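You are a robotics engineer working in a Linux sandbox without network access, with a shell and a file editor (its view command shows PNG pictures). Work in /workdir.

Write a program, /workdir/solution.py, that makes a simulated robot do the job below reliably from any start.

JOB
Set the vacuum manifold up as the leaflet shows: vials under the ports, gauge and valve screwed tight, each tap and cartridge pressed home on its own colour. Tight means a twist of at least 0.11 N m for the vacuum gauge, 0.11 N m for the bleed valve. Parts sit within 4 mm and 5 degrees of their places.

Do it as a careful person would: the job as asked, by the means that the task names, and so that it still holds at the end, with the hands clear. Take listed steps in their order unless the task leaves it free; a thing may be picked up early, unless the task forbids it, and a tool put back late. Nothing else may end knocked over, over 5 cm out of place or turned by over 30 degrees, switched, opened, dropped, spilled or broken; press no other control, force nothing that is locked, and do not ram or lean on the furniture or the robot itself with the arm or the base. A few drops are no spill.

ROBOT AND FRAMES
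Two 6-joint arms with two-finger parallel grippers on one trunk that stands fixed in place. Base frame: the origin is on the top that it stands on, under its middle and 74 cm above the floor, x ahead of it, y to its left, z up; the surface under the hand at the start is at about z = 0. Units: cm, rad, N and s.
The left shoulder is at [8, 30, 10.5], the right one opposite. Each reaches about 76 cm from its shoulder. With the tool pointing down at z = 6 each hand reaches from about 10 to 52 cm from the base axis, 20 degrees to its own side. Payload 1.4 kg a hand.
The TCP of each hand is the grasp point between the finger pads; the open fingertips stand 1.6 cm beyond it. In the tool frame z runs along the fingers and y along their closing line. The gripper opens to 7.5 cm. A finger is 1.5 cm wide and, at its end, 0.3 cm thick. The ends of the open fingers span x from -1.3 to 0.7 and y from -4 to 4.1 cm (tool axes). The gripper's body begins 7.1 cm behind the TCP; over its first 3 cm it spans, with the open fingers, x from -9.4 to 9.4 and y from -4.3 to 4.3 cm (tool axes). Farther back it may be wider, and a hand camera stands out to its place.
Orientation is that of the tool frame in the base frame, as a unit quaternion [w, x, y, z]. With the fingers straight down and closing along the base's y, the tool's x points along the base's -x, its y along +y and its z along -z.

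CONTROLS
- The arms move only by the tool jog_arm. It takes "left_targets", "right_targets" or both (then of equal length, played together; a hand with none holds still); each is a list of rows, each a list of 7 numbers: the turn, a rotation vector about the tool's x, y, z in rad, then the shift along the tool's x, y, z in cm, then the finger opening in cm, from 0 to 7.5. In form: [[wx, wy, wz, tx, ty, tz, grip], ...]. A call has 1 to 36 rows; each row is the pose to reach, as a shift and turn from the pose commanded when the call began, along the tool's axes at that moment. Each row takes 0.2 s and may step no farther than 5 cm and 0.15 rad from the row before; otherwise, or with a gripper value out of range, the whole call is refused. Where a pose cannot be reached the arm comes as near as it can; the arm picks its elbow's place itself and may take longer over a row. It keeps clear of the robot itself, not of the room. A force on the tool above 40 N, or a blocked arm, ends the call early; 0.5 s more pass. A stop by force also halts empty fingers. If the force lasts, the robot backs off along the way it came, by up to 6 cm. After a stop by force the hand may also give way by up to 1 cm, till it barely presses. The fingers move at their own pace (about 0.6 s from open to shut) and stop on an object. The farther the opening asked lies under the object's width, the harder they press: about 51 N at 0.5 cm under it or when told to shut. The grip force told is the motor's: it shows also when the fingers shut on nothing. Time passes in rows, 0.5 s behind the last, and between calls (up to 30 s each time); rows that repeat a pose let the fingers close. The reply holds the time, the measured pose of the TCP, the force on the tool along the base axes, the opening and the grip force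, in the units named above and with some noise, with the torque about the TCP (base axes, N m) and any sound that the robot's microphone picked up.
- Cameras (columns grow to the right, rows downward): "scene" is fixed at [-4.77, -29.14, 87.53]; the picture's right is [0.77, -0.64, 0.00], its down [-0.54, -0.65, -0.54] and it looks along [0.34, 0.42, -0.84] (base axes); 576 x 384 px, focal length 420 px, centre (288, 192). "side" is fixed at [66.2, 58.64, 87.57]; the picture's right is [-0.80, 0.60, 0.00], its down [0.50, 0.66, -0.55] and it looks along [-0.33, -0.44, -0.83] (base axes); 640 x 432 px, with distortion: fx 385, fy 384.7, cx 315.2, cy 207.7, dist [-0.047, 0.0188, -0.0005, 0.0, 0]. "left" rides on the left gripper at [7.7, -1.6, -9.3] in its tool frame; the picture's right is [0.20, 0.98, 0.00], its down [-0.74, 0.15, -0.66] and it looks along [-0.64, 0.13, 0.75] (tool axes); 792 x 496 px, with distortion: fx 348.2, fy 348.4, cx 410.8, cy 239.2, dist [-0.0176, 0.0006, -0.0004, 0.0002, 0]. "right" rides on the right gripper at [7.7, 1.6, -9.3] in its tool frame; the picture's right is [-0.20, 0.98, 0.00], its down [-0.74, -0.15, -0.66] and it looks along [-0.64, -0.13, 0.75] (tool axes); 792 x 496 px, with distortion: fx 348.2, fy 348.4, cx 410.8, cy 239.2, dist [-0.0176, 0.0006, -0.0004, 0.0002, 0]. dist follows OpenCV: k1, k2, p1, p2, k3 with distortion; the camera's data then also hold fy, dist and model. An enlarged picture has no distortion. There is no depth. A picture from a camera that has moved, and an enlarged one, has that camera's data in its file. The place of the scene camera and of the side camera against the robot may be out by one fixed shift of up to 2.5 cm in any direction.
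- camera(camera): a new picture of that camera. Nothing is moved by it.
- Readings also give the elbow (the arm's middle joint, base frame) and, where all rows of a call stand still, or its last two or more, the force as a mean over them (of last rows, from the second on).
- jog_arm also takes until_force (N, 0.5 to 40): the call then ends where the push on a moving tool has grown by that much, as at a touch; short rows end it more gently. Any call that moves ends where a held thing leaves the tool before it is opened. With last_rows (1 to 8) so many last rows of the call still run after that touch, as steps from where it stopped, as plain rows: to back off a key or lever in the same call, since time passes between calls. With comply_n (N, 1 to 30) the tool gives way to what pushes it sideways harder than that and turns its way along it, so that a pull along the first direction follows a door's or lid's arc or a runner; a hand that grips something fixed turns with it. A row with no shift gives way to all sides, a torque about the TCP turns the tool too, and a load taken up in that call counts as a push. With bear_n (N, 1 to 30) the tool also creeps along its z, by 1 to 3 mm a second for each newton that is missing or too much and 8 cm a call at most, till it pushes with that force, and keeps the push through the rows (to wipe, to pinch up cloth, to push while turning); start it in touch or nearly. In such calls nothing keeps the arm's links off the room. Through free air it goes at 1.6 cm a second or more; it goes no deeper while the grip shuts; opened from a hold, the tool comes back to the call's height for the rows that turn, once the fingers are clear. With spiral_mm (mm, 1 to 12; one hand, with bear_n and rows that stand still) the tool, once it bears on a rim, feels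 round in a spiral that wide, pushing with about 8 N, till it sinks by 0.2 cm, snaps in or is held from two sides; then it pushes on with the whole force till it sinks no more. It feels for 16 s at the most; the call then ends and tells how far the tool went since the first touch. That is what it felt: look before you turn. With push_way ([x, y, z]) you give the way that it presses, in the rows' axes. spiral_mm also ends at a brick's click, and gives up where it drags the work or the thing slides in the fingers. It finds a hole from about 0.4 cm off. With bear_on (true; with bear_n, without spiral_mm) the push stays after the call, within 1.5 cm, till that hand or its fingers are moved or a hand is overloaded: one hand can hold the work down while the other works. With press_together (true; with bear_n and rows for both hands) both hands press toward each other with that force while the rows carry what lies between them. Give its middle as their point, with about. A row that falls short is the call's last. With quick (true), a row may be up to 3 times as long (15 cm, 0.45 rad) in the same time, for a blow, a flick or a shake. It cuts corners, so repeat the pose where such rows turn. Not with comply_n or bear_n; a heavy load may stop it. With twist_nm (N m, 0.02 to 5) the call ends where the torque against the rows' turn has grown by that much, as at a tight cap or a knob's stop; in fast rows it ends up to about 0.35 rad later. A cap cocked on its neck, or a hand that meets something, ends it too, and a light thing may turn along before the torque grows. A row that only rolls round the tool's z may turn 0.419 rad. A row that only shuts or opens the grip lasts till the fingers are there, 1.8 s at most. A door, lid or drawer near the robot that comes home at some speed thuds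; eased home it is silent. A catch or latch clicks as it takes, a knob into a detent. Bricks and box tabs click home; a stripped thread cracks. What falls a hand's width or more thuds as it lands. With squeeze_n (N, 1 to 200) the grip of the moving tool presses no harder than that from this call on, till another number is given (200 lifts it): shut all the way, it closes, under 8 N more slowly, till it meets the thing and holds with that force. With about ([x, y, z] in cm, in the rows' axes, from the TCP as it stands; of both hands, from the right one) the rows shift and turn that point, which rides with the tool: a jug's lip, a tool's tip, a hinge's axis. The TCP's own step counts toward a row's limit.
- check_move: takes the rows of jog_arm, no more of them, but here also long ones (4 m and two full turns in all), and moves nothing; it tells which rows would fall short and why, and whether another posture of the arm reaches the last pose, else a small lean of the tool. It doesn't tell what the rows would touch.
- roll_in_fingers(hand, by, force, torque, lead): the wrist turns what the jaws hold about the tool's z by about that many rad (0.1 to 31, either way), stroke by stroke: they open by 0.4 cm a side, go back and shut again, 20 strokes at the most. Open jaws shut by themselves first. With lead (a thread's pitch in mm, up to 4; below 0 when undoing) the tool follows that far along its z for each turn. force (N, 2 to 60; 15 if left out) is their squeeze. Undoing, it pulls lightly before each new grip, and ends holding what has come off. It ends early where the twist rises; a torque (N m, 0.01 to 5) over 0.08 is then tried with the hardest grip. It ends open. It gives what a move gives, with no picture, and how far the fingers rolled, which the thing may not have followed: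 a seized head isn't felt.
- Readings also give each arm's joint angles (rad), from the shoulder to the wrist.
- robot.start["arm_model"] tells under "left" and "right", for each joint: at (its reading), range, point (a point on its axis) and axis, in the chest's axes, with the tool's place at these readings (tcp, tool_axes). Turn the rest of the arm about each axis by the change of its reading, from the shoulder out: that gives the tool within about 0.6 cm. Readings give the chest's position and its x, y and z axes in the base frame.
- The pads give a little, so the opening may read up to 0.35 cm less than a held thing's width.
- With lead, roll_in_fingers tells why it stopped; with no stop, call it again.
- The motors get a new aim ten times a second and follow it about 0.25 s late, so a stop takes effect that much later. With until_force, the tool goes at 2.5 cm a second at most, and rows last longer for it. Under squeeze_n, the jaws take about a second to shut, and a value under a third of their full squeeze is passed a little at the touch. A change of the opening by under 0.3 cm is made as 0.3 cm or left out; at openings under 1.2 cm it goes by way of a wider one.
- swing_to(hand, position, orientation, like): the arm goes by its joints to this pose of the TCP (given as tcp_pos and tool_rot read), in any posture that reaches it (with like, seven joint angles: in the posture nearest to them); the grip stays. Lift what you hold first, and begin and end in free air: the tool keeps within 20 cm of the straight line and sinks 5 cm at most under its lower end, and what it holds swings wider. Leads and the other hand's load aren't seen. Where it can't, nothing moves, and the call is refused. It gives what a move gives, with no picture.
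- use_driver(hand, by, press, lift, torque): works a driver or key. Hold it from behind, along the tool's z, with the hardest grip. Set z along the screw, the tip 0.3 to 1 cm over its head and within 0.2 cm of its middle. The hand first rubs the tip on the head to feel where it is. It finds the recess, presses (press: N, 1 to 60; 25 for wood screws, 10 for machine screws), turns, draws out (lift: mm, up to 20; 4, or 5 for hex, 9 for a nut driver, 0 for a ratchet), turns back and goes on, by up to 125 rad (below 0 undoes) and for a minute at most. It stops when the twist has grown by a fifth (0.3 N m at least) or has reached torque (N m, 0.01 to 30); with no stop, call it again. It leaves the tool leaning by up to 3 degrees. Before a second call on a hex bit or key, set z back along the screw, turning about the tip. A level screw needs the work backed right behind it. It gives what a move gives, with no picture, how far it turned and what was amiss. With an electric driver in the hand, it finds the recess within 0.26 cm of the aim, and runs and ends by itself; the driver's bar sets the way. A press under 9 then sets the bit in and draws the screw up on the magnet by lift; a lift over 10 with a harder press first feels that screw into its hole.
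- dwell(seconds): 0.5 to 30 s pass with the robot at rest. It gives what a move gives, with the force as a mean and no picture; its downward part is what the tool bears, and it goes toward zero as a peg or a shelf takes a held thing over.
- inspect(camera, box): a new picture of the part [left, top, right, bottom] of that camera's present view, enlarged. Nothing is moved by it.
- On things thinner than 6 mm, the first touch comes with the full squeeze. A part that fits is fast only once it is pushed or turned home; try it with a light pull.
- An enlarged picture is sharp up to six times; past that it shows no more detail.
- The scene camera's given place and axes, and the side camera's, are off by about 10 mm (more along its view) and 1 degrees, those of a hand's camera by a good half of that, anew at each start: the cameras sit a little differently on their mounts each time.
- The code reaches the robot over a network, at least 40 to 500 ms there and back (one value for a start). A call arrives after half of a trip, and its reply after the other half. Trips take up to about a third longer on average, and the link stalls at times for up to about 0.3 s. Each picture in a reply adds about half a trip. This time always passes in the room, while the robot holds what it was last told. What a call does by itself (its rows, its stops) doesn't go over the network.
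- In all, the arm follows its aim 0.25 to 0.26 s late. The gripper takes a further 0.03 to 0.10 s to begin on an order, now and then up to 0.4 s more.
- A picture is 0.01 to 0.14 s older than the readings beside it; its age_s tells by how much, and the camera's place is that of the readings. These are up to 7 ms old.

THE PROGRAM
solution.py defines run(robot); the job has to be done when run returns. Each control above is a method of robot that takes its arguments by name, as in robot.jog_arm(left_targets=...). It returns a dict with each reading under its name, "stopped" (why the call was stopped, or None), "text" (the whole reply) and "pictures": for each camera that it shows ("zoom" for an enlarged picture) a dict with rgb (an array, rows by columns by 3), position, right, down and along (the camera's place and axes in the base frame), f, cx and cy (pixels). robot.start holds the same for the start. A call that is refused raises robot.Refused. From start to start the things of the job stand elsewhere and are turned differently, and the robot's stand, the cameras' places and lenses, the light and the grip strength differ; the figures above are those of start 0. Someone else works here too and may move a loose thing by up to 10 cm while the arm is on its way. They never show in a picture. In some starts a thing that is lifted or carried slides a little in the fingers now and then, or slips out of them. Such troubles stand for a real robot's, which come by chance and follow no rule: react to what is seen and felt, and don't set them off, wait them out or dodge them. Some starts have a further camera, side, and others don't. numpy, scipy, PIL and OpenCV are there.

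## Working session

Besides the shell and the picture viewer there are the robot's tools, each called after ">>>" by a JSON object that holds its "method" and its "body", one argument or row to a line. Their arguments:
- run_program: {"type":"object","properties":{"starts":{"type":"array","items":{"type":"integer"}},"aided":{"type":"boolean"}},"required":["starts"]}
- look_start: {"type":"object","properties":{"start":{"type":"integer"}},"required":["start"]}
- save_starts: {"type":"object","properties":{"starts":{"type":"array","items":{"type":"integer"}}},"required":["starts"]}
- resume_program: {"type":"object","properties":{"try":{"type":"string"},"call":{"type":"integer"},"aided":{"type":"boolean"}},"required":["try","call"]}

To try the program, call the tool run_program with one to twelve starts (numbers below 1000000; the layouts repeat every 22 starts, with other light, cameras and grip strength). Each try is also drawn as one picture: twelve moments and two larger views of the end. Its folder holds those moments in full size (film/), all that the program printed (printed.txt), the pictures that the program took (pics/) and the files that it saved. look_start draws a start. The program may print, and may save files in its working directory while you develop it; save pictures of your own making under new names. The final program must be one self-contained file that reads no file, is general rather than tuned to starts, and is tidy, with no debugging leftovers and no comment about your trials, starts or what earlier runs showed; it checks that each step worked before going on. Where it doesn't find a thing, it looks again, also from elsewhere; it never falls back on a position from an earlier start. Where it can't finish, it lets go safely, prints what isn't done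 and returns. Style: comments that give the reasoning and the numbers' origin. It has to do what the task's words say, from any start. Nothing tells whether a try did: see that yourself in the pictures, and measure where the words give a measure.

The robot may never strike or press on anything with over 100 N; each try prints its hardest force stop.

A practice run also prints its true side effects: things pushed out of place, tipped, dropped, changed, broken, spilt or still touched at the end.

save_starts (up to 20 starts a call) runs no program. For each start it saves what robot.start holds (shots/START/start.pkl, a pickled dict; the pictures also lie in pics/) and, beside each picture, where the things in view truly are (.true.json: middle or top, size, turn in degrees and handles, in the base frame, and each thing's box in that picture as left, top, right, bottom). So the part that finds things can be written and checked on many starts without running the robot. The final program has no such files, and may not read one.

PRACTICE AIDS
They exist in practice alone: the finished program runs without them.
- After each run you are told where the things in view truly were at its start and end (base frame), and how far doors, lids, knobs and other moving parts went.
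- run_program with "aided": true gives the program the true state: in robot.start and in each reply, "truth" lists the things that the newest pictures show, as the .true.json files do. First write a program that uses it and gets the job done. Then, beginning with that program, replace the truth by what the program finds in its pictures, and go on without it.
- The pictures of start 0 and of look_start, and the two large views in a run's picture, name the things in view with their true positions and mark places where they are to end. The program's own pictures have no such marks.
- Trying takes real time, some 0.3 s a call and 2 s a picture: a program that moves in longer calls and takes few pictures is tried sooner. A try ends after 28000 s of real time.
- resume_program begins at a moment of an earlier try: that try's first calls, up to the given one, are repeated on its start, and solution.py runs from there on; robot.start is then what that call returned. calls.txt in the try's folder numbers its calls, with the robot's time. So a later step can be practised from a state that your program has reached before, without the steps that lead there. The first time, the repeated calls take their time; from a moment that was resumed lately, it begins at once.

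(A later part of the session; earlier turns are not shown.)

```bash
cd /workdir; cat src/l_fit.py src/m_job.py; cat dev/sol_job.py; cat dev/harness.py
```

```text
from k_hands import *  #dev


# ======================================================================================
# Setting a part into its place, watched by both hands' cameras
# ======================================================================================

class Place:
    """Where a part belongs: on base, at seat in that thing's frame. Its foot meets the mouth depth cm above
    the seat. lift: how far above the seat it is clear of all. marks: the things that show where the seat is."""

    def __init__(self, base, seat, depth, lift, marks):
        self.base, self.seat, self.depth, self.lift, self.marks = base, seat, depth, lift, marks

    @property
    def pose(self):
        return self.base.pose @ self.seat


class Fitter(Hands):
    def __init__(self, robot):
        super().__init__(robot)
        tank, rack, cover = self.tank, self.rack, self.cover
        self.places = {rack: Place(tank, shift(0, 0, TANK_FLOOR), TANK_TOP - TANK_FLOOR, 10.3, [tank]),
                       cover: Place(tank, shift(0, 0, TANK_TOP - COVER_UNDER), COVER_UNDER, 3.5, [tank, rack])}
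        for vial, tap, cartridge, port in zip(self.vials, self.taps, self.cartridges, PORTS):
            self.places[vial] = Place(rack, shift(*port, RACK_FLOOR), RACK_TOP - RACK_FLOOR, 9.6, [rack])
            self.places[tap] = Place(cover, flat(*port, -PI / 2, PORT_TOP - 0.78), 0.78, 2.2, [cover])
            self.places[cartridge] = Place(tap, shift(0, 0, 3.58 - 0.75), 0.75, 2.2, [cover, tap])
        for fitting in self.fittings:
            self.places[fitting] = Place(cover, shift(*BOSSES[fitting.kind], BOSS_TOP - 0.6), 0.6, 2.2, [cover])
        self.built = [tank]

    def move_manifold(self, move):
        for thing in self.built:
            thing.pose = move @ thing.pose

    def post_watcher(self, arm, P, tools):
        """Bring the other hand to where its camera shows the points P from the side, across this hand's view."""
        watcher, middle = self.other(arm), P.mean(0)
        if watcher.adrift:
            watcher.anchor()
        arm.planned = list(arm.model.solve(np.array(tools))[0])
        solids = arm.solids(q=arm.planned[0]) + self.world.fixed + [
            s for t in self.world.things.values() if t.holder is None and t.kind not in ("tank", "vial") for s in t.solids]
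        solids = [s for s in solids if s.gap(middle) < 40]
        Q = np.vstack([watcher.q, *(self.eyes.viewpoints(watcher, middle, far, (12, 55), 60) for far in ((18, 35), (35, 65)))])
        cameras = watcher.model.camera(Q)
        rays, own = cameras[:, :3, 3] - middle, unit(arm.model.camera(arm.planned[0])[:3, 3] - middle)
        # This hand's camera cannot tell how far along its view a thing lies; the watcher has to.
        across = np.abs(np.cross(unit(rays), own * [1, 1, 0])[:, 2]) / max(norm(own[:2]), 0.3)
        worth = (self.eyes.shown(watcher.side, cameras, P, watcher.grip, solids).mean(1) * (0.35 + across)
                 * np.minimum(30 / norm(rays, axis=1), 1) ** 0.7 * (1 - 0.5 * unit(rays)[:, 2] ** 2))
        worth[0] = 1.5 * worth[0] * (self.world.room(watcher, Q[:1], watcher.grip, 2)[0][0] > 1.4)
        try:
            for k in np.argsort(0.04 * np.abs(Q - watcher.q).max(1) - worth)[:5]:
                if k == 0 or self.go(watcher, Q[k], watcher.grip):
                    log("   watcher", watcher.side, "stays" * int(k == 0), "worth", round(worth[k], 2), "far", round(norm(rays[k])), "across", round(across[k], 2), "up", round(unit(rays[k])[2], 2))  #dev
                    return
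        finally:
            arm.planned = []

    def measure(self, arm, part, loose=1.0):
        """Picture the part and its place from both hands. Returns the part's pose in the frame of its seat.

        Three twists are unknown: of the part in the jaws, of the manifold, and of the watcher's camera against this
        hand's. Each fit of one thing to one picture narrows them down, as in a Kalman filter."""
        place, held = self.places[part], part.holder is arm
        seat = place.pose
        M = arm.tool @ inv(part.grip) if held else part.pose
        x, P = np.zeros(18), np.zeros((18, 18))
        P[:6, :6] = covariance_in(np.eye(4), part.grip, IN_JAWS * loose) if held else spread(3, [0.1, 0.1, 0.3])
        P[6:12, 6:12], P[12:, 12:] = spread([0.4, 0.4, 1], [0.25, 0.25, 0.15]) * loose, spread(0.4, 0.25)
        mouth = apply(seat, EZ * place.depth)
        scores = []
        for camera in (arm, self.other(arm)):
            if part.kind in KINDS:
                view = np.array([mouth, middle_of(part, M), apply(M, EZ * 0)])
                picture = self.close_up(camera, view, 2.5 if camera is arm else 3.5)
            else:
                picture = self.eyes.take(camera, mouth, 13) if camera is not arm else self.eyes.take(arm)
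            if held and camera is arm:
                M = arm.model.tool(picture.q) @ inv(part.grip)
            for thing in [part, *place.marks] if camera is arm else [*place.marks, part]:
                start = M if thing is part else thing.pose
                J, to_thing = np.zeros((6, 18)), adjoint(inv(start) @ seat)
                J[:, :6] = np.eye(6) * (thing is part)
                J[:, 6:12], J[:, 12:] = to_thing * (thing is not part), to_thing * (camera is not arm)
                expected = start @ from_twist(J @ x)
                # One picture is not to be believed beyond the shapes' own errors: 1 % in depth, 0.015 cm across.
                aim = middle_of(part, M) if thing is part else mouth
                ray = aim - picture.pose[:3, 3]
                noise = spread(0.7 if thing.kind in KINDS else 0.15, [0.015, 0.015, 0.008 * norm(ray)])
                S = J @ P @ J.T + covariance_in(start, frame(ray, [0.3, 0.5, 0.1], aim), noise)
                in_front = part.shape.placed(M @ from_twist(x[:6])) if held and thing is not part and part.kind != "vial" else []
                before, picture.robot = picture.robot, picture.robot + in_front
                result = self.sought(thing, expected, picture, S, 1.5 * (thing is place.marks[0]))
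                picture.robot = before
                scores.append((round(float(result.score), 2), int(result.seen)))
                if result.score > 0.3 and result.seen > 12:
                    gain = P @ J.T @ np.linalg.inv(S)
                    x = x + gain @ to_twist(inv(expected) @ result.pose)
                    P = P - gain @ (S - np.linalg.inv(np.linalg.inv(S) + result.info)) @ gain.T
        self.move_manifold(seat @ from_twist(x[6:12]) @ inv(seat))
        if held:
            part.grip = trued(inv(from_twist(x[:6])) @ part.grip)
        offset = inv(place.pose) @ M @ from_twist(x[:6])
        J = np.c_[adjoint(inv(seat) @ M), -np.eye(6), np.zeros((6, 6))]
        J = (adjoint(inv(shift(offset[:3, 3]))) @ J)[3:]
        doubt = np.sqrt(np.diag(J @ P @ J.T))
        log("   measure", scores, "grip", tw(x[:6]), "base", tw(x[6:12]), "cam", tw(x[12:]), "\n        offset", offset[:3, 3], "tilt", np.degrees(offset[:2, 2]).round(1), "yaw", round(np.degrees(yaw_of(offset)), 1), "doubt", doubt)  #dev
        return offset, doubt

    def aim_for(self, arm, tool):
        """The tool pose that puts the load on its seat. A round part keeps the turn that it has at the pose tool."""
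        part = arm.load
        seat = self.places[part].pose
        if part.kind in KINDS:
            seat = seat @ turn(EZ, yaw_of(inv(seat) @ tool @ inv(part.grip)))
        return seat @ part.grip

    def line_up(self, arm, tool, height):
        """Bring the load over its seat, at this height above it. Returns the tool's pose at the seat."""
        part = arm.load
        for k in range(4):
            tool = self.aim_for(arm, tool)
            above, foot = shift(0, 0, height) @ tool, inv(part.grip)[:3, 3]
            if norm(above[:3, 3] - arm.tool[:3, 3]) > 0.35:
                arm.move(above, 0.6)
            arm.settle(above, foot, 0.04, 4)
            offset, doubt = self.measure(arm, part, 1 if k == 0 else 0.5)
            self.check_load(arm)
            if norm(offset[:2, 3]) < 0.15 and angle_between(offset[:3, 2], EZ) < 0.04:
                break
        tool = self.aim_for(arm, tool)
        off = arm.settle(shift(0, 0, height) @ tool, inv(part.grip)[:3, 3], 0.035, 4)
        log("   lined up", off)  #dev
        return tool

    def height_left(self, arm):
        """How far the load is above its seat, by the joints' readings."""
        return (inv(self.places[arm.load].pose) @ arm.tool @ inv(arm.load.grip))[:3, 3]

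    def set_in(self, arm, tool):
        """Carry the load to its place and lower it in."""
        part, place = arm.load, self.places[arm.load]
        part.failed.append((arm.side, tool))
        self.reach(arm, shift(0, 0, place.lift) @ tool)
        self.check_load(arm)
        height = place.depth + 0.5 if part.kind != "vial" else place.depth + 0.9
        mouth = apply(place.pose, EZ * place.depth)
        if part.kind in KINDS:
            P = mouth + [[0, 0, 0.25], [0, 0, 0.8], [0, 0, 1.5], [0, 0, 2.2], [1.2, 0, 0.1], [-1.2, 0, 0.1], [0, 1.2, 0.1], [0, -1.2, 0.1]]
        else:
            P = apply(self.tank.pose, rectangle(span(11.5), span(6), TANK_TOP + 0.3, 4, 2)[:, :3])
        self.post_watcher(arm, P, [shift(0, 0, height) @ tool, tool])
        if part.kind == "vial":     # it has to be right before it sinks under the tank's rim
            self.look_at_load(arm)
        for attempt in range(3):
            tool = self.line_up(arm, tool, height)
            inside = max(place.depth - 1.5, -0.15)
            arm.move(shift(0, 0, inside) @ tool, 0.2, False)
            left = self.height_left(arm)
            log("   entered", left, "aim", round(inside, 2), "force", arm.force)  #dev
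            if left[2] < place.depth - 0.45 * min(place.depth, 1.5) or part.kind not in ("rack", "vial", "cover"):
                break
            arm.relax()
            arm.move(shift(0, 0, height) @ tool, 0.4, False)
        else:
            raise Trouble(f"the {part.name} does not go in")
        if inside > 0:
            arm.move(shift(0, 0, -0.15) @ tool, 0.5, False)
            log("   down", self.height_left(arm), "force", arm.force)  #dev
        part.failed.pop()
        return tool
from l_fit import *  #dev
from harness import save, STATE  #dev
import traceback  #dev


# ======================================================================================
# The job
# ======================================================================================

class Job(Fitter):
    def putting(self, arm, part):
        place = self.places[part]
        return Options(self.world, arm, part, place.pose, False, place.lift)

    def direct(self, part, M, puts):
        """The cost of the best way to take the part at M straight to its place, and the arm for it."""
        best = np.inf, None
        for arm in self.arms.values():
            if np.isfinite(puts[arm]).any():
                cost = (Options(self.world, arm, part, M, True, 4, np.isfinite(puts[arm])).cost + puts[arm]).min()
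                best = (cost, arm) if cost < best[0] else best
        return best

    def put_costs(self, part):
        holder, part.holder = part.holder, None
        costs = {arm: self.putting(arm, part).cost + GRIPS[part.kind].costs for arm in self.arms.values()}
        part.holder = holder
        return costs

    def plan(self, part):
        """The cost, the arm to take the part with, and what each grip will cost later on."""
        puts, plans = self.put_costs(part), []
        for arm in self.arms.values():
            later = np.minimum(puts[arm], 7 + GRIPS[part.kind].costs + np.isinf(puts[arm]).all())
            plans.append(((Options(self.world, arm, part, part.pose, True, 4).cost + later).min(), arm, later))
        return min(plans, key=lambda plan: plan[0])

    def rests_on_bench(self, arm, part, count):
        """Poses in which the part could rest on a free spot of the bench, the roomiest spots more often."""
        P = self.bench_points()
        solids = self.world.fixed + self.world.solids([part]) + [box(*map(span, TANK_HALF), (0, 10)).moved(self.tank.pose)]
        room = np.min([s.gap(P) - 3 * (s.centre[2] + s.extent[2] > 5) for s in solids], 0)
        far = norm(P[:, :2] - [8, 30 * SIDES[arm.side]], axis=1)
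        size = 12.5 if part.kind not in KINDS else 5.5 if part.kind in ("cartridge", "vial") else 3.5
        weight = (np.clip(room - size + 1, 0, 5) + 1e-6) * (far > 14) * (far < 55)
        P = RANDOM.choice(P, count, p=weight / weight.sum())
        M = shift(P * [1, 1, 0]) @ turn(EZ, RANDOM.uniform(-PI, PI, count))
        if part.kind not in KINDS:
            return M
        kind = KINDS[part.kind]
        slope, height = kind.rests[0]
        return M @ shift(0, 0, height) @ turn(EY, PI / 2 - slope) @ shift(0, 0, -kind.middle)

    def stage(self, arm):
        """Put the load down where one of the hands can take it in a better grip."""
        part, found = arm.load, []
        puts = self.put_costs(part)
        for M in self.rests_on_bench(arm, part, 400):
            down = Options(self.world, arm, part, M, False, 3)
            if np.isfinite(down.cost[0]):
                again = min(self.direct(part, M, puts)[0], 30)
                found.append((down.cost[0] + again + 0.02 * norm(M[:3, 3] - arm.tool[:3, 3]), down.tool[0], M))
                if sum(f[0] < 30 for f in found) >= 5 or len(found) > 60:
                    break
        if not found:
            raise NoWay(f"no spot to put the {part.name} down")
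        cost, tool, M = min(found, key=lambda f: f[0])
        part.staged = getattr(part, "staged", 0) + 1  #dev
        if part.staged > 3:  #dev
            self.put_down(arm, tool, M)  #dev
            raise Trouble("staged too often")  #dev
        log("stage", part.name, len(found), "cost", round(cost, 1), middle_of(part, M))  #dev
        self.put_down(arm, tool, M)

    def fit_in(self, arm, tool):
        part, place = arm.load, self.places[arm.load]
        tool = self.set_in(arm, tool)
        foot = inv(part.grip)[:3, 3]
        if part.kind in ("tap", "cartridge"):
            self.measure(arm, part)
            for force in (10, 20, 30):
                arm.push([0, 0, -force], foot)
                log("   push", force, self.height_left(arm), arm.force, said(arm))  #dev
            arm.relax()
        elif part.kind in BOSSES:
            arm.push([0, 0, -6], foot)
            log("   push", self.height_left(arm), arm.force, said(arm))  #dev
            self.measure(arm, part)
            here = arm.tool @ inv(part.grip)
            Q, reach = arm.model.solve(here @ turn(EZ, -np.arange(1, 25) * 0.05) @ shift(0, 0, -0.5) @ part.grip)
            Q = Q[:np.argmax(np.r_[(reach < 0.03) | (self.world.room(arm, Q, arm.opening, 0.5)[0] < 0.2), True])]
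            if len(Q):
                arm.follow(Q, False)
            log("   turned", len(Q) * 0.05, self.height_left(arm), arm.force, said(arm))  #dev
            arm.relax()
        offset, _ = self.measure(arm, part)
        self.let_go(arm, place.pose @ turn(EZ, yaw_of(offset)))
        self.built.append(part)
        offset, _ = self.measure(arm, part)
        log("SET", part.name, list(truth(part.name)))  #dev
        if part.kind in BOSSES:
            self.screw(part, offset)
        if part.kind == "tap":
            self.turn_tap(part, offset)

    def regrip(self, part, slant):
        """Take a part that stands in its place from the top."""
        grips = GRIPS[part.kind]
        options = {arm: Options(self.world, arm, part, part.pose, True, 2, grips.slants <= slant,
                                extra=lambda tools, Q: np.abs(Q[:, 5])) for arm in self.arms.values()}
        arm = min(options, key=lambda arm: (options[arm].cost + grips.costs + 9 * grips.slants).min())
        k = (options[arm].cost + grips.costs + 9 * grips.slants).argmin()
        if np.isinf(options[arm].cost[k]):
            raise NoWay(f"the {part.name} cannot be reached from the top")
        tool = options[arm].tool[k]
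        log("   regrip", arm.side, np.degrees(grips.slants[k]), options[arm].cost[k])  #dev
        self.reach(arm, shift(0, 0, 2) @ tool, options[arm].opening[k])
        mouth = middle_of(part)
        self.post_watcher(arm, mouth + [[0, 0, -1.3], [1.7, 0, -1.5], [-1.7, 0, -1.5], [0, 1.7, -1.5], [0, -1.7, -1.5]], [tool])
        grip = inv(part.pose) @ tool
        offset, _ = self.measure(arm, part)
        part.pose = self.places[part].pose @ offset
        tool = part.pose @ grip
        arm.settle(shift(0, 0, 2) @ tool, [0, 0, 0], 0.06, 2)
        arm.move(tool, 0.4, False)
        arm.settle(tool, [0, 0, 0], 0.05, 3)
        part.width, part.grip = grips.widths[k], grip
        return arm

    def screw(self, part, offset):
        part.pose = self.places[part].pose @ offset
        arm = self.regrip(part, 0.01)
        for k in range(4):
            reply = arm.robot.roll_in_fingers(hand=arm.side, by=8, force=20, torque=0.2, lead=1.0)
            arm.take(reply)
            log("   rolled", said(arm), reply[arm.side + "_torque"])  #dev
            offset, _ = self.measure(arm, part)
            part.pose = self.places[part].pose @ offset
            if offset[2, 3] < 0.1 and k:
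                break
        arm.grip, arm.adrift = arm.opening, True
        arm.anchor()
        arm.move(shift(0, 0, 2) @ arm.tool, 0.5, False)

    def turn_tap(self, part, offset):
        pass

    def lose(self, arm):
        part = arm.load
        if part is not None and not -0.5 < arm.opening - part.width < 0.3:
            part.pose = arm.tool @ inv(part.grip)
            part.holder = arm.load = part.pose = None
            arm.set_grip(min(part.width + 1.5, 7.5))

    def seek(self, part):
        P = self.bench_points()
        P = P[norm(P[:, :2] - part.last_seen[:2], axis=1) < 14] if hasattr(part, "last_seen") else P
        self.pictures = []
        self.look_at(P, 3)
        self.search([part], P, 3)
        if part.pose is None:
            raise Trouble(f"the {part.name} was not found")

    def advance(self, parts):
        for arm in self.arms.values():
            if arm.load is not None:
                options = self.putting(arm, arm.load)
                return self.fit_in(arm, options.tool[0]) if np.isfinite(options.cost[0]) else self.stage(arm)
        plans = []
        for part in parts:
            if part.pose is None:
                self.seek(part)
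            plans.append((*self.plan(part), part))
            if plans[-1][0] < 5:
                break
        cost, arm, later, part = min(plans, key=lambda plan: plan[0])
        log("PLAN", part.name, round(cost, 1))  #dev
        if np.isinf(cost):
            raise NoWay(f"no grip on the {part.name}")
        self.take(arm, part, later)

    def build(self):
        for step in ([self.rack], self.vials, [self.cover], self.fittings, self.taps, self.cartridges):
            troubles = 0
            while troubles < 3 and (parts := [p for p in step if p not in self.built and self.places[p].base in self.built]):
                try:
                    save(self, f"s{STATE['calls']}")  #dev
                    self.advance(parts)
                except Trouble as trouble:
                    log("TROUBLE", trouble)  #dev
                    troubles += 1
                    for arm in self.arms.values():
                        if arm.adrift:
                            arm.anchor()
                        self.lose(arm)
import sys; sys.path[:0]=['/workdir/dev']
from harness import *
from m_job import *
def run(robot):
    S=Job(Tap(robot))
    try:
        S.look_round()
        log('missing',[t.name for t in S.world.things.values() if t.pose is None])
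        save(S,'survey')
        S.build()
    except Exception: log(traceback.format_exc())
import sys,os,time,pickle,glob,traceback
sys.path[:0]=['/workdir/src','/workdir/dev']
import numpy as np,cv2
np.set_printoptions(precision=2,suppress=True,linewidth=190)
import b_vision
_log=[None]; STATE=dict(clock=0,calls=0,pics=0)
def log(*a):
    if _log[0] is None: _log[0]=open('log.txt','a',buffering=1) if 'runs' in os.getcwd() else sys.stdout
    print(f"[{STATE['calls']} t{STATE['clock']:.0f} c{time.process_time():.0f} p{STATE['pics']}]",*a,file=_log[0])
class Tap:
    def __init__(s,r): s.r=r; s.start=r.start; s.Refused=r.Refused; s.rec=[]
    def __getattr__(s,n):
        def call(**k):
            STATE['calls']+=1; o=getattr(s.r,n)(**k); STATE['clock']=o.get('clock',STATE['clock'])
            for p in o.get('pictures',{}).values(): STATE['pics']+=1; p['id']=(os.getcwd(),STATE['pics'])
            if 'runs' in os.getcwd():
                with open('rec.pkl','ab') as f: pickle.dump((STATE['calls'],n,k,{a:b for a,b in o.items() if a not in('pictures','truth')},STATE.get('tag'),{x:a.aim for x,a in STATE.get('arms',{}).items()}),f)
            if o.get('stopped'): log('STOPPED',n,o['stopped'])
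            if 'truth' in o: STATE['truth']=o['truth']
            return o
        return call
_init=b_vision.Picture.__init__
def init(s,data,*a): _init(s,data,*a); s.id=data.get('id')
b_vision.Picture.__init__=init
def getstate(s):
    d=dict(s.__dict__)
    if d.get('id'): d.pop('rgb',None)
    for k in('evidence','depth'): d.pop(k,None)
    return d
def getattr_(s,n):
    if n=='rgb':
        f=sorted((x for x in glob.glob(f'{s.id[0]}/pics/*.png') if not x.split('/')[-1].startswith('000')),key=lambda x:int(x.split('/')[-1].split('_')[0])); s.rgb=cv2.imread(f[s.id[1]-1])[...,::-1].copy(); return s.rgb
    raise AttributeError(n)
b_vision.Picture.__getstate__=getstate; b_vision.Picture.__getattr__=getattr_
class P(pickle.Pickler):
    def persistent_id(s,o):
        if isinstance(o,Tap): return 'robot'
        if isinstance(o,b_vision.Shape): return 'shape'
def save(job,name):
    with open(name+'.pkl','wb') as f: P(f).dump(job)
def restore(path,robot=None,shape=None):
    class U(pickle.Unpickler):
        def persistent_load(s,i): return robot if i=='robot' else None
    job=U(open(path,'rb')).load()
    import c_shapes as C
    for t in job.world.things.values():
        f=getattr(C,t.kind+'_shape',None)
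        if f: t.shape=f(C.COLOURS[t.colour]) if t.colour else f(); t.pose=t.pose; t.__dict__.pop('balls',None)
    return job

def trace(tag,picture,*items):
    if 'runs' in os.getcwd():
        with open('trace.pkl','ab') as f: pickle.dump((STATE['calls'],tag,picture.__getstate__()|dict(robot=None),[(t.name,M) for t,M in items]),f)
def truth(name):
    for t in STATE.get('truth',()):
        if all(w in t.get('name','') for w in name.split() if not w.isdigit()): yield {k:v for k,v in t.items() if k not in('box','size','handles')}
def tw(v): return np.r_[np.degrees(v[:3]).round(1),v[3:].round(2)]
def said(arm):
    import re
    return re.sub(r'\b(left|right)_[a-z_ ]+: *(\[[^\]]*\]|[-\d.]+)|chest \w+: *\[.*\]|clock: [\d.]+|\s+',' ',arm.reply.get('text','')).replace('  ','').strip()

def records(run):
    with open(f'/workdir/runs/{run}/rec.pkl','rb') as f:
        while True:
            try: yield pickle.load(f)
            except EOFError: return
```

```bash
cd /workdir/runs; ls; grep -E "TROUBLE|STOPPED|PLAN|stage|Error" 010_start10/log.txt | cut -c1-150 | tail -22; echo; grep -E "TROUBLE|STOPPED|PLAN|stage|Error" 010_start12/log.txt | cut -c1-150 | tail -40
```

```text
003_start2
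004_start0
004_start1
004_start2
004_start3
005_start1
005_start23
005_start45
006_start0
006_start10
006_start13
006_start19
006_start2
006_start7
007_start0
007_start10
007_start19
007_start2
007_start7
008_start0
008_start11
008_start2
009_start0
009_start1
009_start10
009_start2
009_start3
009_start4
009_start5
009_start6
009_start7
009_start8
009_start9
010_start10
010_start12
010_start4
010_start9
011_start10
011_start4
011_start9
[89 t252 c54 p39] PLAN rack 2.5
[132 t321 c56 p51] PLAN vial 1 1.9
[183 t388 c58 p66] PLAN vial 2 1.5
[236 t458 c59 p81] PLAN vial 3 2.0
[288 t526 c61 p96] PLAN vial 4 2.4
[300 t544 c62 p98] stage vial 4 5 cost 3.0 [ 19.   -15.38   3.75]
[305 t556 c62 p99] PLAN vial 4 1.5
[350 t619 c64 p112] PLAN vial 5 1.5
[385 t671 c65 p121] PLAN cover 3.0
[481 t778 c68 p143] TROUBLE the cover does not go in
[550 t844 c70 p159] TROUBLE the cover does not go in
[632 t919 c73 p181] TROUBLE the cover does not go in

[261 t592 c58 p87] PLAN vial 1 9.8
[265 t603 c59 p88] TROUBLE the vial 1 is not where it was seen
[281 t641 c63 p95] TROUBLE the vial 1 was not found
[281 t641 c63 p95] PLAN cover 3.1
[317 t699 c64 p105] PLAN gauge 1.5
[364 t817 c66 p117] STOPPED roll_in_fingers the arm has no room for the strokes
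[367 t868 c66 p119] STOPPED roll_in_fingers the arm has no room for the strokes
[370 t924 c66 p121] STOPPED roll_in_fingers the arm has no room for the strokes
[373 t951 c66 p123] STOPPED roll_in_fingers the arm has no room for the strokes
[377 t955 c67 p125] PLAN valve 8.3
[380 t970 c67 p125] STOPPED jog_arm stopped in row 32 (left hand): the held thing left the tool; the commanded pose is now the measured one
[380 t970 c67 p125] TROUBLE the left arm stopped: stopped in row 32 (left hand): the held thing left the tool; the commanded pose is now the measured 
[381 t970 c67 p125] PLAN valve 10.3
[383 t974 c67 p126] TROUBLE the valve is not where it was seen
[395 t1009 c69 p131] PLAN valve 10.2
[397 t1017 c69 p132] TROUBLE the valve is not where it was seen
[397 t1017 c70 p132] PLAN red tap 2.7
[451 t1091 c72 p148] PLAN blue tap 5.8
[461 t1116 c72 p149] TROUBLE the blue tap is not in the jaws as it should be
[471 t1145 c73 p152] PLAN blue tap 7.9
[515 t1206 c75 p164] PLAN green tap 9.5
[527 t1233 c76 p166] stage green tap 7 cost 4.4 [ 26.5  -25.19   0.59]
[533 t1250 c77 p167] PLAN green tap 3.1
[563 t1297 c78 p175] STOPPED jog_arm stopped in row 5 (right hand): the arm was blocked; the commanded pose is now the measured one
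[563 t1297 c78 p175] TROUBLE the right arm stopped: stopped in row 5 (right hand): the arm was blocked; the commanded pose is now the measured one
[601 t1340 c79 p189] PLAN yellow tap 7.8
[645 t1403 c80 p201] STOPPED jog_arm stopped in row 5 (right hand): the held thing left the tool; the commanded pose is now the measured one
[645 t1403 c80 p201] TROUBLE the right arm stopped: stopped in row 5 (right hand): the held thing left the tool; the commanded pose is now the measure
[647 t1406 c80 p201] PLAN red cartridge 2.0
[688 t1464 c82 p217] PLAN green cartridge 2.1
[747 t1555 c86 p233] PLAN blue cartridge 8.5
[761 t1585 c86 p235] stage blue cartridge 5 cost 3.4 [31.5  42.31  0.98]
[766 t1598 c87 p236] PLAN blue cartridge 2.1
[770 t1609 c87 p237] TROUBLE the blue cartridge is not where it was seen
[781 t1638 c89 p242] PLAN blue cartridge 2.1
[785 t1654 c90 p243] STOPPED jog_arm stopped in row 7 (left hand): the force on the tool passed its limit at 40 N (the readings are from after the sto
[785 t1654 c90 p243] TROUBLE the left arm stopped: stopped in row 7 (left hand): the force on the tool passed its limit at 40 N (the readings are from
[786 t1655 c90 p243] PLAN blue cartridge 2.6
[793 t1674 c90 p244] STOPPED jog_arm stopped in row 13 (left hand): the force on the tool passed its limit at 42 N (the readings are from after the st
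[793 t1674 c90 p244] TROUBLE the left arm stopped: stopped in row 13 (left hand): the force on the tool passed its limit at 42 N (the readings are fro
```

```bash
cd /workdir; cat solution.py | head -60; ls runs/010_start12 | head -30; ls dev
```

```text
import sys; sys.path[:0]=['/workdir/dev']
from harness import *
from m_job import *
def run(robot):
    S=Job(Tap(robot)); R=np.random.default_rng(int(os.getcwd().split('start')[-1])); a=S.arms['left']; D=[]
    send=a.send
    def s2(aims,**k):
        b=(a.aim,a.read); send(aims,**k); D.append((STATE['tag'],*b,np.array(aims),a.read,a.force))
    a.send=s2; a.anchor(); STATE['tag']='go'
    try:
      for n in range(9):
        while True:
            M=flat(R.uniform(22,36),R.uniform(10,28),R.uniform(-PI,PI),R.uniform(17,22))@leaning_grip(R.uniform(.3,1.5),R.choice([1,-1]),0,(0,0))
            if inverse('left',M)[1]>.2 and inverse('left',shift(0,0,3)@M)[1]>.1 and apply(M,hand_balls('left',2.)[:,:3])[:,2].min()>14: break
        STATE['tag']='go'; a.follow(paced('left',between('left',a.q,a.model.solve(shift(0,0,3)@M)[0]),3.6))
        STATE['tag']='down'; a.move(M,.5); log('arrive',M[:3,3]-a.tool[:3,3])
        STATE['tag']='wait'; a.send([a.aim]*3)
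        for k in range(2):
            STATE['tag']='settle'; M=shift(R.normal(0,.2,3)*k)@M; log('settle',a.settle(M,[0,0,2],.04,4))
        # single joints: small aim steps, held for 2 rows
        for j in R.permutation(6)[:3]:
            STATE['tag']=f'j{j}'; sg=R.choice([1,-1]); a.send([np.where(np.arange(6)==j,a.read+sg*FRICTION*.7,a.aim)]*2)
            for k in range(7): a.send([a.aim+np.eye(6)[j]*sg*.003]*2)
    except Exception: log(traceback.format_exc())
    pickle.dump(D,open('D.pkl','wb'))
calls.txt
film
film.png
log.txt
pics
printed.txt
s103.pkl
s131.pkl
s144.pkl
s166.pkl
s175.pkl
s219.pkl
s231.pkl
s259.pkl
s261.pkl
s265.pkl
s281.pkl
s290.pkl
s317.pkl
s328.pkl
s377.pkl
s381.pkl
s383.pkl
s397.pkl
s407.pkl
s451.pkl
s462.pkl
s482.pkl
s515.pkl
s527.pkl
S1.pkl
S2.pkl
S3.pkl
S4.pkl
V.pkl
V2.pkl
__pycache__
dv.py
e1.py
exp0.py
f1.py
f2.py
f3.py
f3b.py
fake.py
g1.py
g2.py
g3.py
g4.py
g5.py
g6.py
g7.py
g8.py
h1.py
h2.py
harness.py
k1.py
kin0.py
ld.py
m1.py
m2.py
m3.py
m4.py
m5.py
m6.py
o1.py
p1.py
p10.py
p2.py
p3.py
p4.py
p5.py
p6.py
p7.py
p8.py
p9.py
q1.py
q2.py
r1.py
r2.py
s1.py
s2.py
s3.py
sol_job.py
sv.py
t1.py
t2.py
tv.py
vis0.py
```

```bash
cd /workdir/runs; grep -n -A14 "PLAN cover" 010_start10/log.txt | cut -c1-260 | head -30; echo ...; sed -n '/PLAN cover/,$p' 010_start10/log.txt | grep -E "entered|lined|offset" | cut -c1-170| head -24; echo; grep -E "TROUBLE|STOPPED|PLAN|stage|Error|big|missing" 010_start12/log.txt | cut -c1-150 | head -24
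```

```text
137:[385 t671 c65 p121] PLAN cover 3.0
138-[389 t682 c65 p122] take cover left slant 10 open 1.6 score 0.77 256 moved [ 0.04  0.01 -0.01] at [26.48 53.13  4.  ]
139-[396 t691 c65 p122]    off [ 0.09 -0.09  0.15] opening 1.19 want 1.1
140-[398 t693 c65 p123]    in hand 0.56 214 [ 0.4  -1.1   0.2   0.24  0.03 -0.08] opening 1.19
141-[399 t700 c66 p123]    watcher right stays worth 1.75 far 32 across 0.99 up 0.09
142-[406 t706 c66 p125]    measure [(0.6, 217), (0.0, 0), (0.0, 0), (0.45, 279), (0.45, 249), (0.32, 112)] grip [-0.1   0.4   0.   -0.08 -0.    0.06] base [ 0.1  -0.1   0.8   0.04  0.11 -0.13] cam [ 0.    0.1   0.2  -0.13  0.11 -0.  ] 
143-        offset [-0.34  0.11  2.58] tilt [1.7 0.7] yaw -1.1 doubt [0.05 0.19 0.04]
144-[412 t710 c66 p127]    measure [(0.62, 217), (0.0, 0), (0.0, 0), (0.51, 280), (0.43, 250), (0.27, 127)] grip [ 0.   -0.1  -0.    0.02  0.   -0.02] base [ 0.1   0.1   0.   -0.02  0.07 -0.01] cam [ 0.1   0.1   0.   -0.04  0.14 -0.04] 
145-        offset [ 0.   -0.23  2.53] tilt [-0.4 -0.1] yaw -0.3 doubt [0.16 0.16 0.11]
146-[418 t715 c66 p129]    measure [(0.61, 214), (0.0, 0), (0.0, 0), (0.52, 279), (0.44, 249), (0.21, 188)] grip [-0.  0. -0.  0. -0. -0.] base [ 0.    0.    0.1  -0.02  0.03 -0.  ] cam [ 0.    0.1   0.   -0.05  0.06 -0.02] 
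147-        offset [0.2  0.12 2.52] tilt [-0.5 -0.6] yaw -0.2 doubt [0.16 0.16 0.11]
148-[424 t720 c66 p131]    measure [(0.62, 217), (0.0, 0), (0.0, 0), (0.49, 280), (0.44, 249), (0.28, 116)] grip [ 0.1  0.   0.   0.   0.  -0. ] base [-0.    0.    0.2  -0.01  0.04 -0.  ] cam [-0.    0.1   0.1  -0.03  0.08 -0.01] 
149-        offset [-0.   -0.29  2.53] tilt [-0.   0.1] yaw -0.6 doubt [0.16 0.16 0.11]
150-[428 t724 c66 p131]    lined up [-0.08  0.1  -0.02]
151-[429 t727 c66 p131]    entered [0.44 0.12 1.58] aim 0.5 force [ 0.5 -2.2  7.3]
...
        offset [-0.34  0.11  2.58] tilt [1.7 0.7] yaw -1.1 doubt [0.05 0.19 0.04]
        offset [ 0.   -0.23  2.53] tilt [-0.4 -0.1] yaw -0.3 doubt [0.16 0.16 0.11]
        offset [0.2  0.12 2.52] tilt [-0.5 -0.6] yaw -0.2 doubt [0.16 0.16 0.11]
        offset [-0.   -0.29  2.53] tilt [-0.   0.1] yaw -0.6 doubt [0.16 0.16 0.11]
[428 t724 c66 p131]    lined up [-0.08  0.1  -0.02]
[429 t727 c66 p131]    entered [0.44 0.12 1.58] aim 0.5 force [ 0.5 -2.2  7.3]
        offset [-0.15  0.04  2.57] tilt [ 0.2 -0.4] yaw 0.4 doubt [0.19 0.2  0.14]
        offset [-0.14  0.25  2.62] tilt [-0.4 -1.2] yaw -0.1 doubt [0.16 0.16 0.11]
        offset [-0.18 -0.08  2.42] tilt [0.6 0.5] yaw -0.1 doubt [0.16 0.16 0.11]
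        offset [-0.09  0.05  2.4 ] tilt [0.6 0.6] yaw -0.1 doubt [0.16 0.16 0.11]
[459 t754 c68 p139]    lined up [ 0.13 -0.02  0.1 ]
[460 t756 c68 p139]    entered [ 0.52 -0.01  1.63] aim 0.5 force [ 1.6 -0.3  7.3]
        offset [0.2  0.01 2.6 ] tilt [-0.9 -0.6] yaw 0.2 doubt [0.19 0.2  0.14]
        offset [ 0.03 -0.03  2.61] tilt [-0.9 -0.9] yaw -0.3 doubt [0.16 0.16 0.11]
[478 t773 c68 p143]    lined up [ 0.13 -0.23 -0.  ]
[479 t776 c68 p143]    entered [ 0.29 -0.15  1.86] aim 0.5 force [ 0.9 -2.2  7.8]
        offset [0.22 0.08 2.56] tilt [-0.9 -0.1] yaw 0.4 doubt [0.19 0.2  0.14]
        offset [0.16 0.14 2.31] tilt [0.5 0.5] yaw -0.5 doubt [0.16 0.16 0.11]
        offset [0.05 0.09 2.38] tilt [0.8 0.8] yaw -0.4 doubt [0.05 0.15 0.04]
[505 t799 c69 p149]    lined up [-0.01 -0.02  0.1 ]
[506 t801 c69 p149]    entered [ 0.02 -0.06  1.82] aim 0.5 force [ 0.8 -0.5  7.8]
        offset [-0.28  0.13  2.46] tilt [ 1.  -0.2] yaw 0.0 doubt [0.19 0.2  0.14]
        offset [-0.01  0.01  2.44] tilt [ 0.3 -0. ] yaw 0.0 doubt [0.16 0.16 0.11]
[522 t815 c70 p153]    lined up [-0.07  0.2   0.02]

[66 t197 c6 p28] big leaflet 0.51 451 (array([56.74, 21.64]), -1)
[70 t207 c8 p30] big leaflet 0.51 451 (array([56.74, 21.64]), -1)
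[70 t207 c11 p30] big tank 0.56 1377 (array([23.61, 18.67]), 90)
[72 t219 c13 p31] big tank 0.58 1538 (array([23.57, 18.61]), 90)
[72 t219 c16 p31] big rack 0.59 1148 (array([37.86, 57.44]), -108)
[76 t233 c19 p33] big rack 0.5 1538 (array([37.87, 57.45]), -108)
[93 t300 c51 p41] missing ['unseen']
[93 t300 c52 p41] PLAN rack 2.4
[131 t378 c53 p51] PLAN vial 2 1.7
[166 t438 c54 p60] PLAN vial 3 2.9
[219 t516 c56 p75] PLAN vial 4 1.5
[259 t587 c58 p86] PLAN vial 5 3.0
[261 t592 c58 p87] TROUBLE no grip on the vial 5
[261 t592 c58 p87] PLAN vial 1 9.8
[265 t603 c59 p88] TROUBLE the vial 1 is not where it was seen
[281 t641 c63 p95] TROUBLE the vial 1 was not found
[281 t641 c63 p95] PLAN cover 3.1
[317 t699 c64 p105] PLAN gauge 1.5
[364 t817 c66 p117] STOPPED roll_in_fingers the arm has no room for the strokes
[367 t868 c66 p119] STOPPED roll_in_fingers the arm has no room for the strokes
[370 t924 c66 p121] STOPPED roll_in_fingers the arm has no room for the strokes
[373 t951 c66 p123] STOPPED roll_in_fingers the arm has no room for the strokes
[377 t955 c67 p125] PLAN valve 8.3
[380 t970 c67 p125] STOPPED jog_arm stopped in row 32 (left hand): the held thing left the tool; the commanded pose is now the measured one
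```

View /workdir/runs/010_start10/film.png

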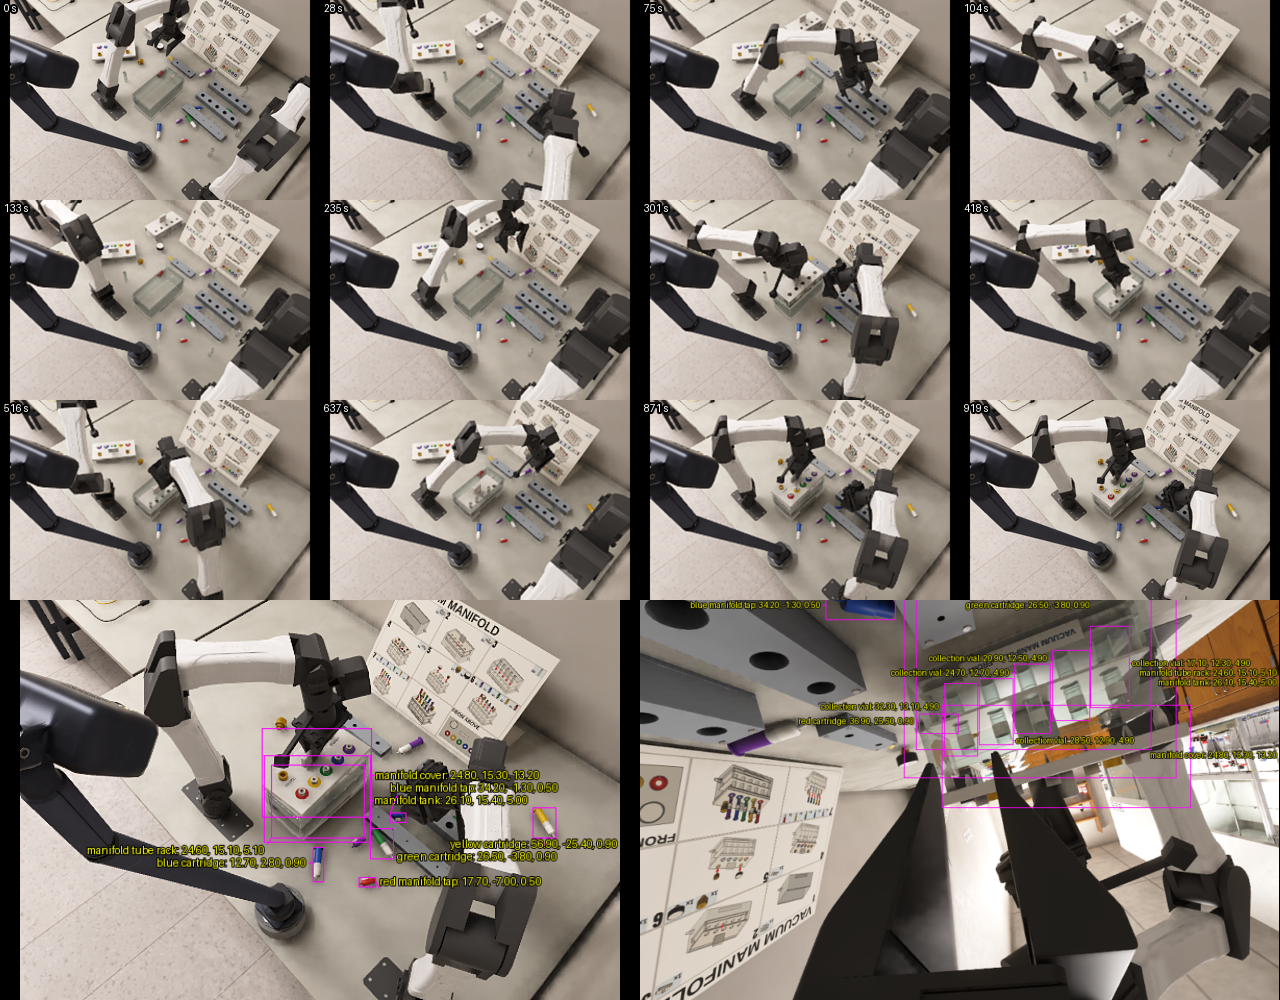

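```bash
cd /workdir/runs; for s in 4 12; do grep -A2 -E "rolled|turned|regrip| push" 010_start$s/log.txt | grep -E "rolled|turned|regrip| push|offset" | cut -c1-330 | head -21; echo; done; ls 010_start10/pics | tail -3; cd ../dev; rm -f ../v/*.png; python - <<'E'
import cv2,glob
f=sorted((x for x in glob.glob('/workdir/runs/010_start10/pics/*.png') if not x.split('/')[-1].startswith('000')),key=lambda x:int(x.split('/')[-1].split('_')[0]))
import numpy as np
cv2.imwrite('/workdir/v/a.png',np.vstack([cv2.imread(f[k])for k in (123,124)]))
E
```

```text
[527 t820 c69 p155]    push [0.05 0.18 0.7 ] [0.6 0.3 7.2] left joints allow a turn about the tool's z of: [2.967, -1.222]
        offset [0.11 0.43 0.74] tilt [ 1.2 -2.5] yaw -96.2 doubt [0.05 0.03 0.03]
[530 t826 c69 p157]    turned 1.2000000000000002 [0.21 0.95 0.79] [-4.4 -1.7 -1.8] left joints allow a turn about the tool's z of: [1.571, -2.793]
        offset [0.14 0.93 0.76] tilt [ 0.5 -3.8] yaw -165.4 doubt [0.04 0.04 0.03]
[537 t831 c69 p161]    regrip left 0.0 3.5130531788969375
[550 t906 c70 p163]    rolled fingers rolled: 0.419 strokes: 2 stopped: the twist at the wrist rose to the torque asked for [-0.05, -0.02, -0.1]
        offset [-0.26 -0.13  0.07] tilt [-0.3  0.2] yaw -164.8 doubt [0.21 0.22 0.33]
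[553 t962 c70 p165]    rolled fingers rolled: 0.052 strokes: 1 stopped: the grip shut on nothing [0.07, 0.01, -0.06]
        offset [-0.36 -0.21  0.08] tilt [-0.4  0.3] yaw -164.4 doubt [0.11 0.12 0.31]
[597 t1024 c72 p175]    push [-0.18  0.29  0.35] [-4.   2.5  6.4] left joints allow a turn about the tool's z of: [2.094, -2.094]
        offset [-0.1   0.08  0.49] tilt [ 0.7 -0.5] yaw 60.6 doubt [0.05 0.05 0.02]
[600 t1026 c72 p177]    turned 0.2 [-0.03  0.18  0.57] [-8.5  2.6  0.2] left joints allow a turn about the tool's z of: [1.92, -2.269]
        offset [-0.03  0.03  0.47] tilt [-0.2 -0.4] yaw 48.0 doubt [0.05 0.04 0.02]
[642 t1079 c73 p189]    push 10 [ 0.02 -0.06  0.06] [ 0.6  3.  12.8] right joints allow a turn about the tool's z of: [1.745, -1.047]

[341 t747 c65 p109]    push [ 0.03 -0.09  0.5 ] [-1.3  3.4  4.8] left joints allow a turn about the tool's z of: [2.793, -1.571]
        offset [-0.01  0.04  0.61] tilt [ 0.3 -0.2] yaw -80.6 doubt [0.04 0.04 0.03]
[344 t753 c65 p111]    turned 1.2000000000000002 [-0.13 -0.15  0.59] [-3.2  2.4  0.3] left joints allow a turn about the tool's z of: [1.396, -2.967]
        offset [ 0.03 -0.01  0.57] tilt [-0.   0.2] yaw -148.3 doubt [0.06 0.03 0.02]
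[351 t760 c65 p115]    regrip left 0.0 1.3453852199910803
[364 t817 c66 p117]    rolled fingers rolled: 2.217 strokes: 5 stopped: the arm has no room for the strokes [-0.09, -0.02, 0.11]
        offset [0.11 0.03 0.63] tilt [-0.1  1.7] yaw -148.9 doubt [0.05 0.1  0.1 ]
[367 t868 c66 p119]    rolled fingers rolled: 0.052 strokes: 3 stopped: the arm has no room for the strokes [0.06, 0.11, 0.21]
        offset [0.03 0.03 0.52] tilt [-0.3  0.9] yaw -148.7 doubt [0.05 0.05 0.04]
[370 t924 c66 p121]    rolled fingers rolled: 0.052 strokes: 3 stopped: the arm has no room for the strokes [0.04, 0.08, 0.26]
        offset [0.01 0.04 0.51] tilt [-0.4  0.2] yaw -148.6 doubt [0.04 0.05 0.04]
[373 t951 c66 p123]    rolled fingers rolled: 0.052 strokes: 3 stopped: the arm has no room for the strokes [0.01, 0.11, 0.23]
        offset [-0.01  0.04  0.52] tilt [-0.2  0. ] yaw -148.7 doubt [0.04 0.05 0.04]
[442 t1080 c71 p144]    push 10 [ 0.28 -1.5  -5.45] [0.6 0.2 2.8] right joints allow a turn about the tool's z of: [0.175, -3.84]
[443 t1082 c71 p144]    push 20 [ -0.01  -3.93 -11.16] [-3.   2.2 13.3] right joints allow a turn about the tool's z of: [0.175, -3.84]
[444 t1084 c71 p144]    push 30 [ -0.43  -4.17 -12.09] [ 0.8  0.3 28.8] right joints allow a turn about the tool's z of: [0.175, -4.014]
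        offset [ -0.27  -3.82 -11.08] tilt [-4.6 22.6] yaw -149.7 doubt [0.34 0.38 0.25]
[506 t1198 c75 p160]    push 10 [-1.2   0.92 -3.1 ] [-0.5 -1.   2.5] left joints allow a turn about the tool's z of: [1.222, 0.0]
[507 t1199 c75 p160]    push 20 [-1.52  0.94 -3.71] [ 0.6 -0.5  2.8] left hand out of reach, approached as far as the arm can: row 1 (row 1: the arm would meet the robot's body; short by 1.0 cm and 0.052 rad) left joints allow a turn about the tool's z of: [1.222, 0.0]
[508 t1200 c75 p160]    push 30 [-1.52  0.94 -3.71] [ 0.  -1.1  2.4] left hand out of reach, approached as far as the arm can: row 1 (row 1: the arm would meet the robot's body; short by 1.1 cm and 0.052 rad) left joints allow a turn about the tool's z of: [1.222, 0.0]
        offset [ 2.31 -0.1   7.16] tilt [-16.4   7.7] yaw 44.1 doubt [0.27 0.28 0.17]

673_left.png
674_zoom.json
674_zoom.png
```

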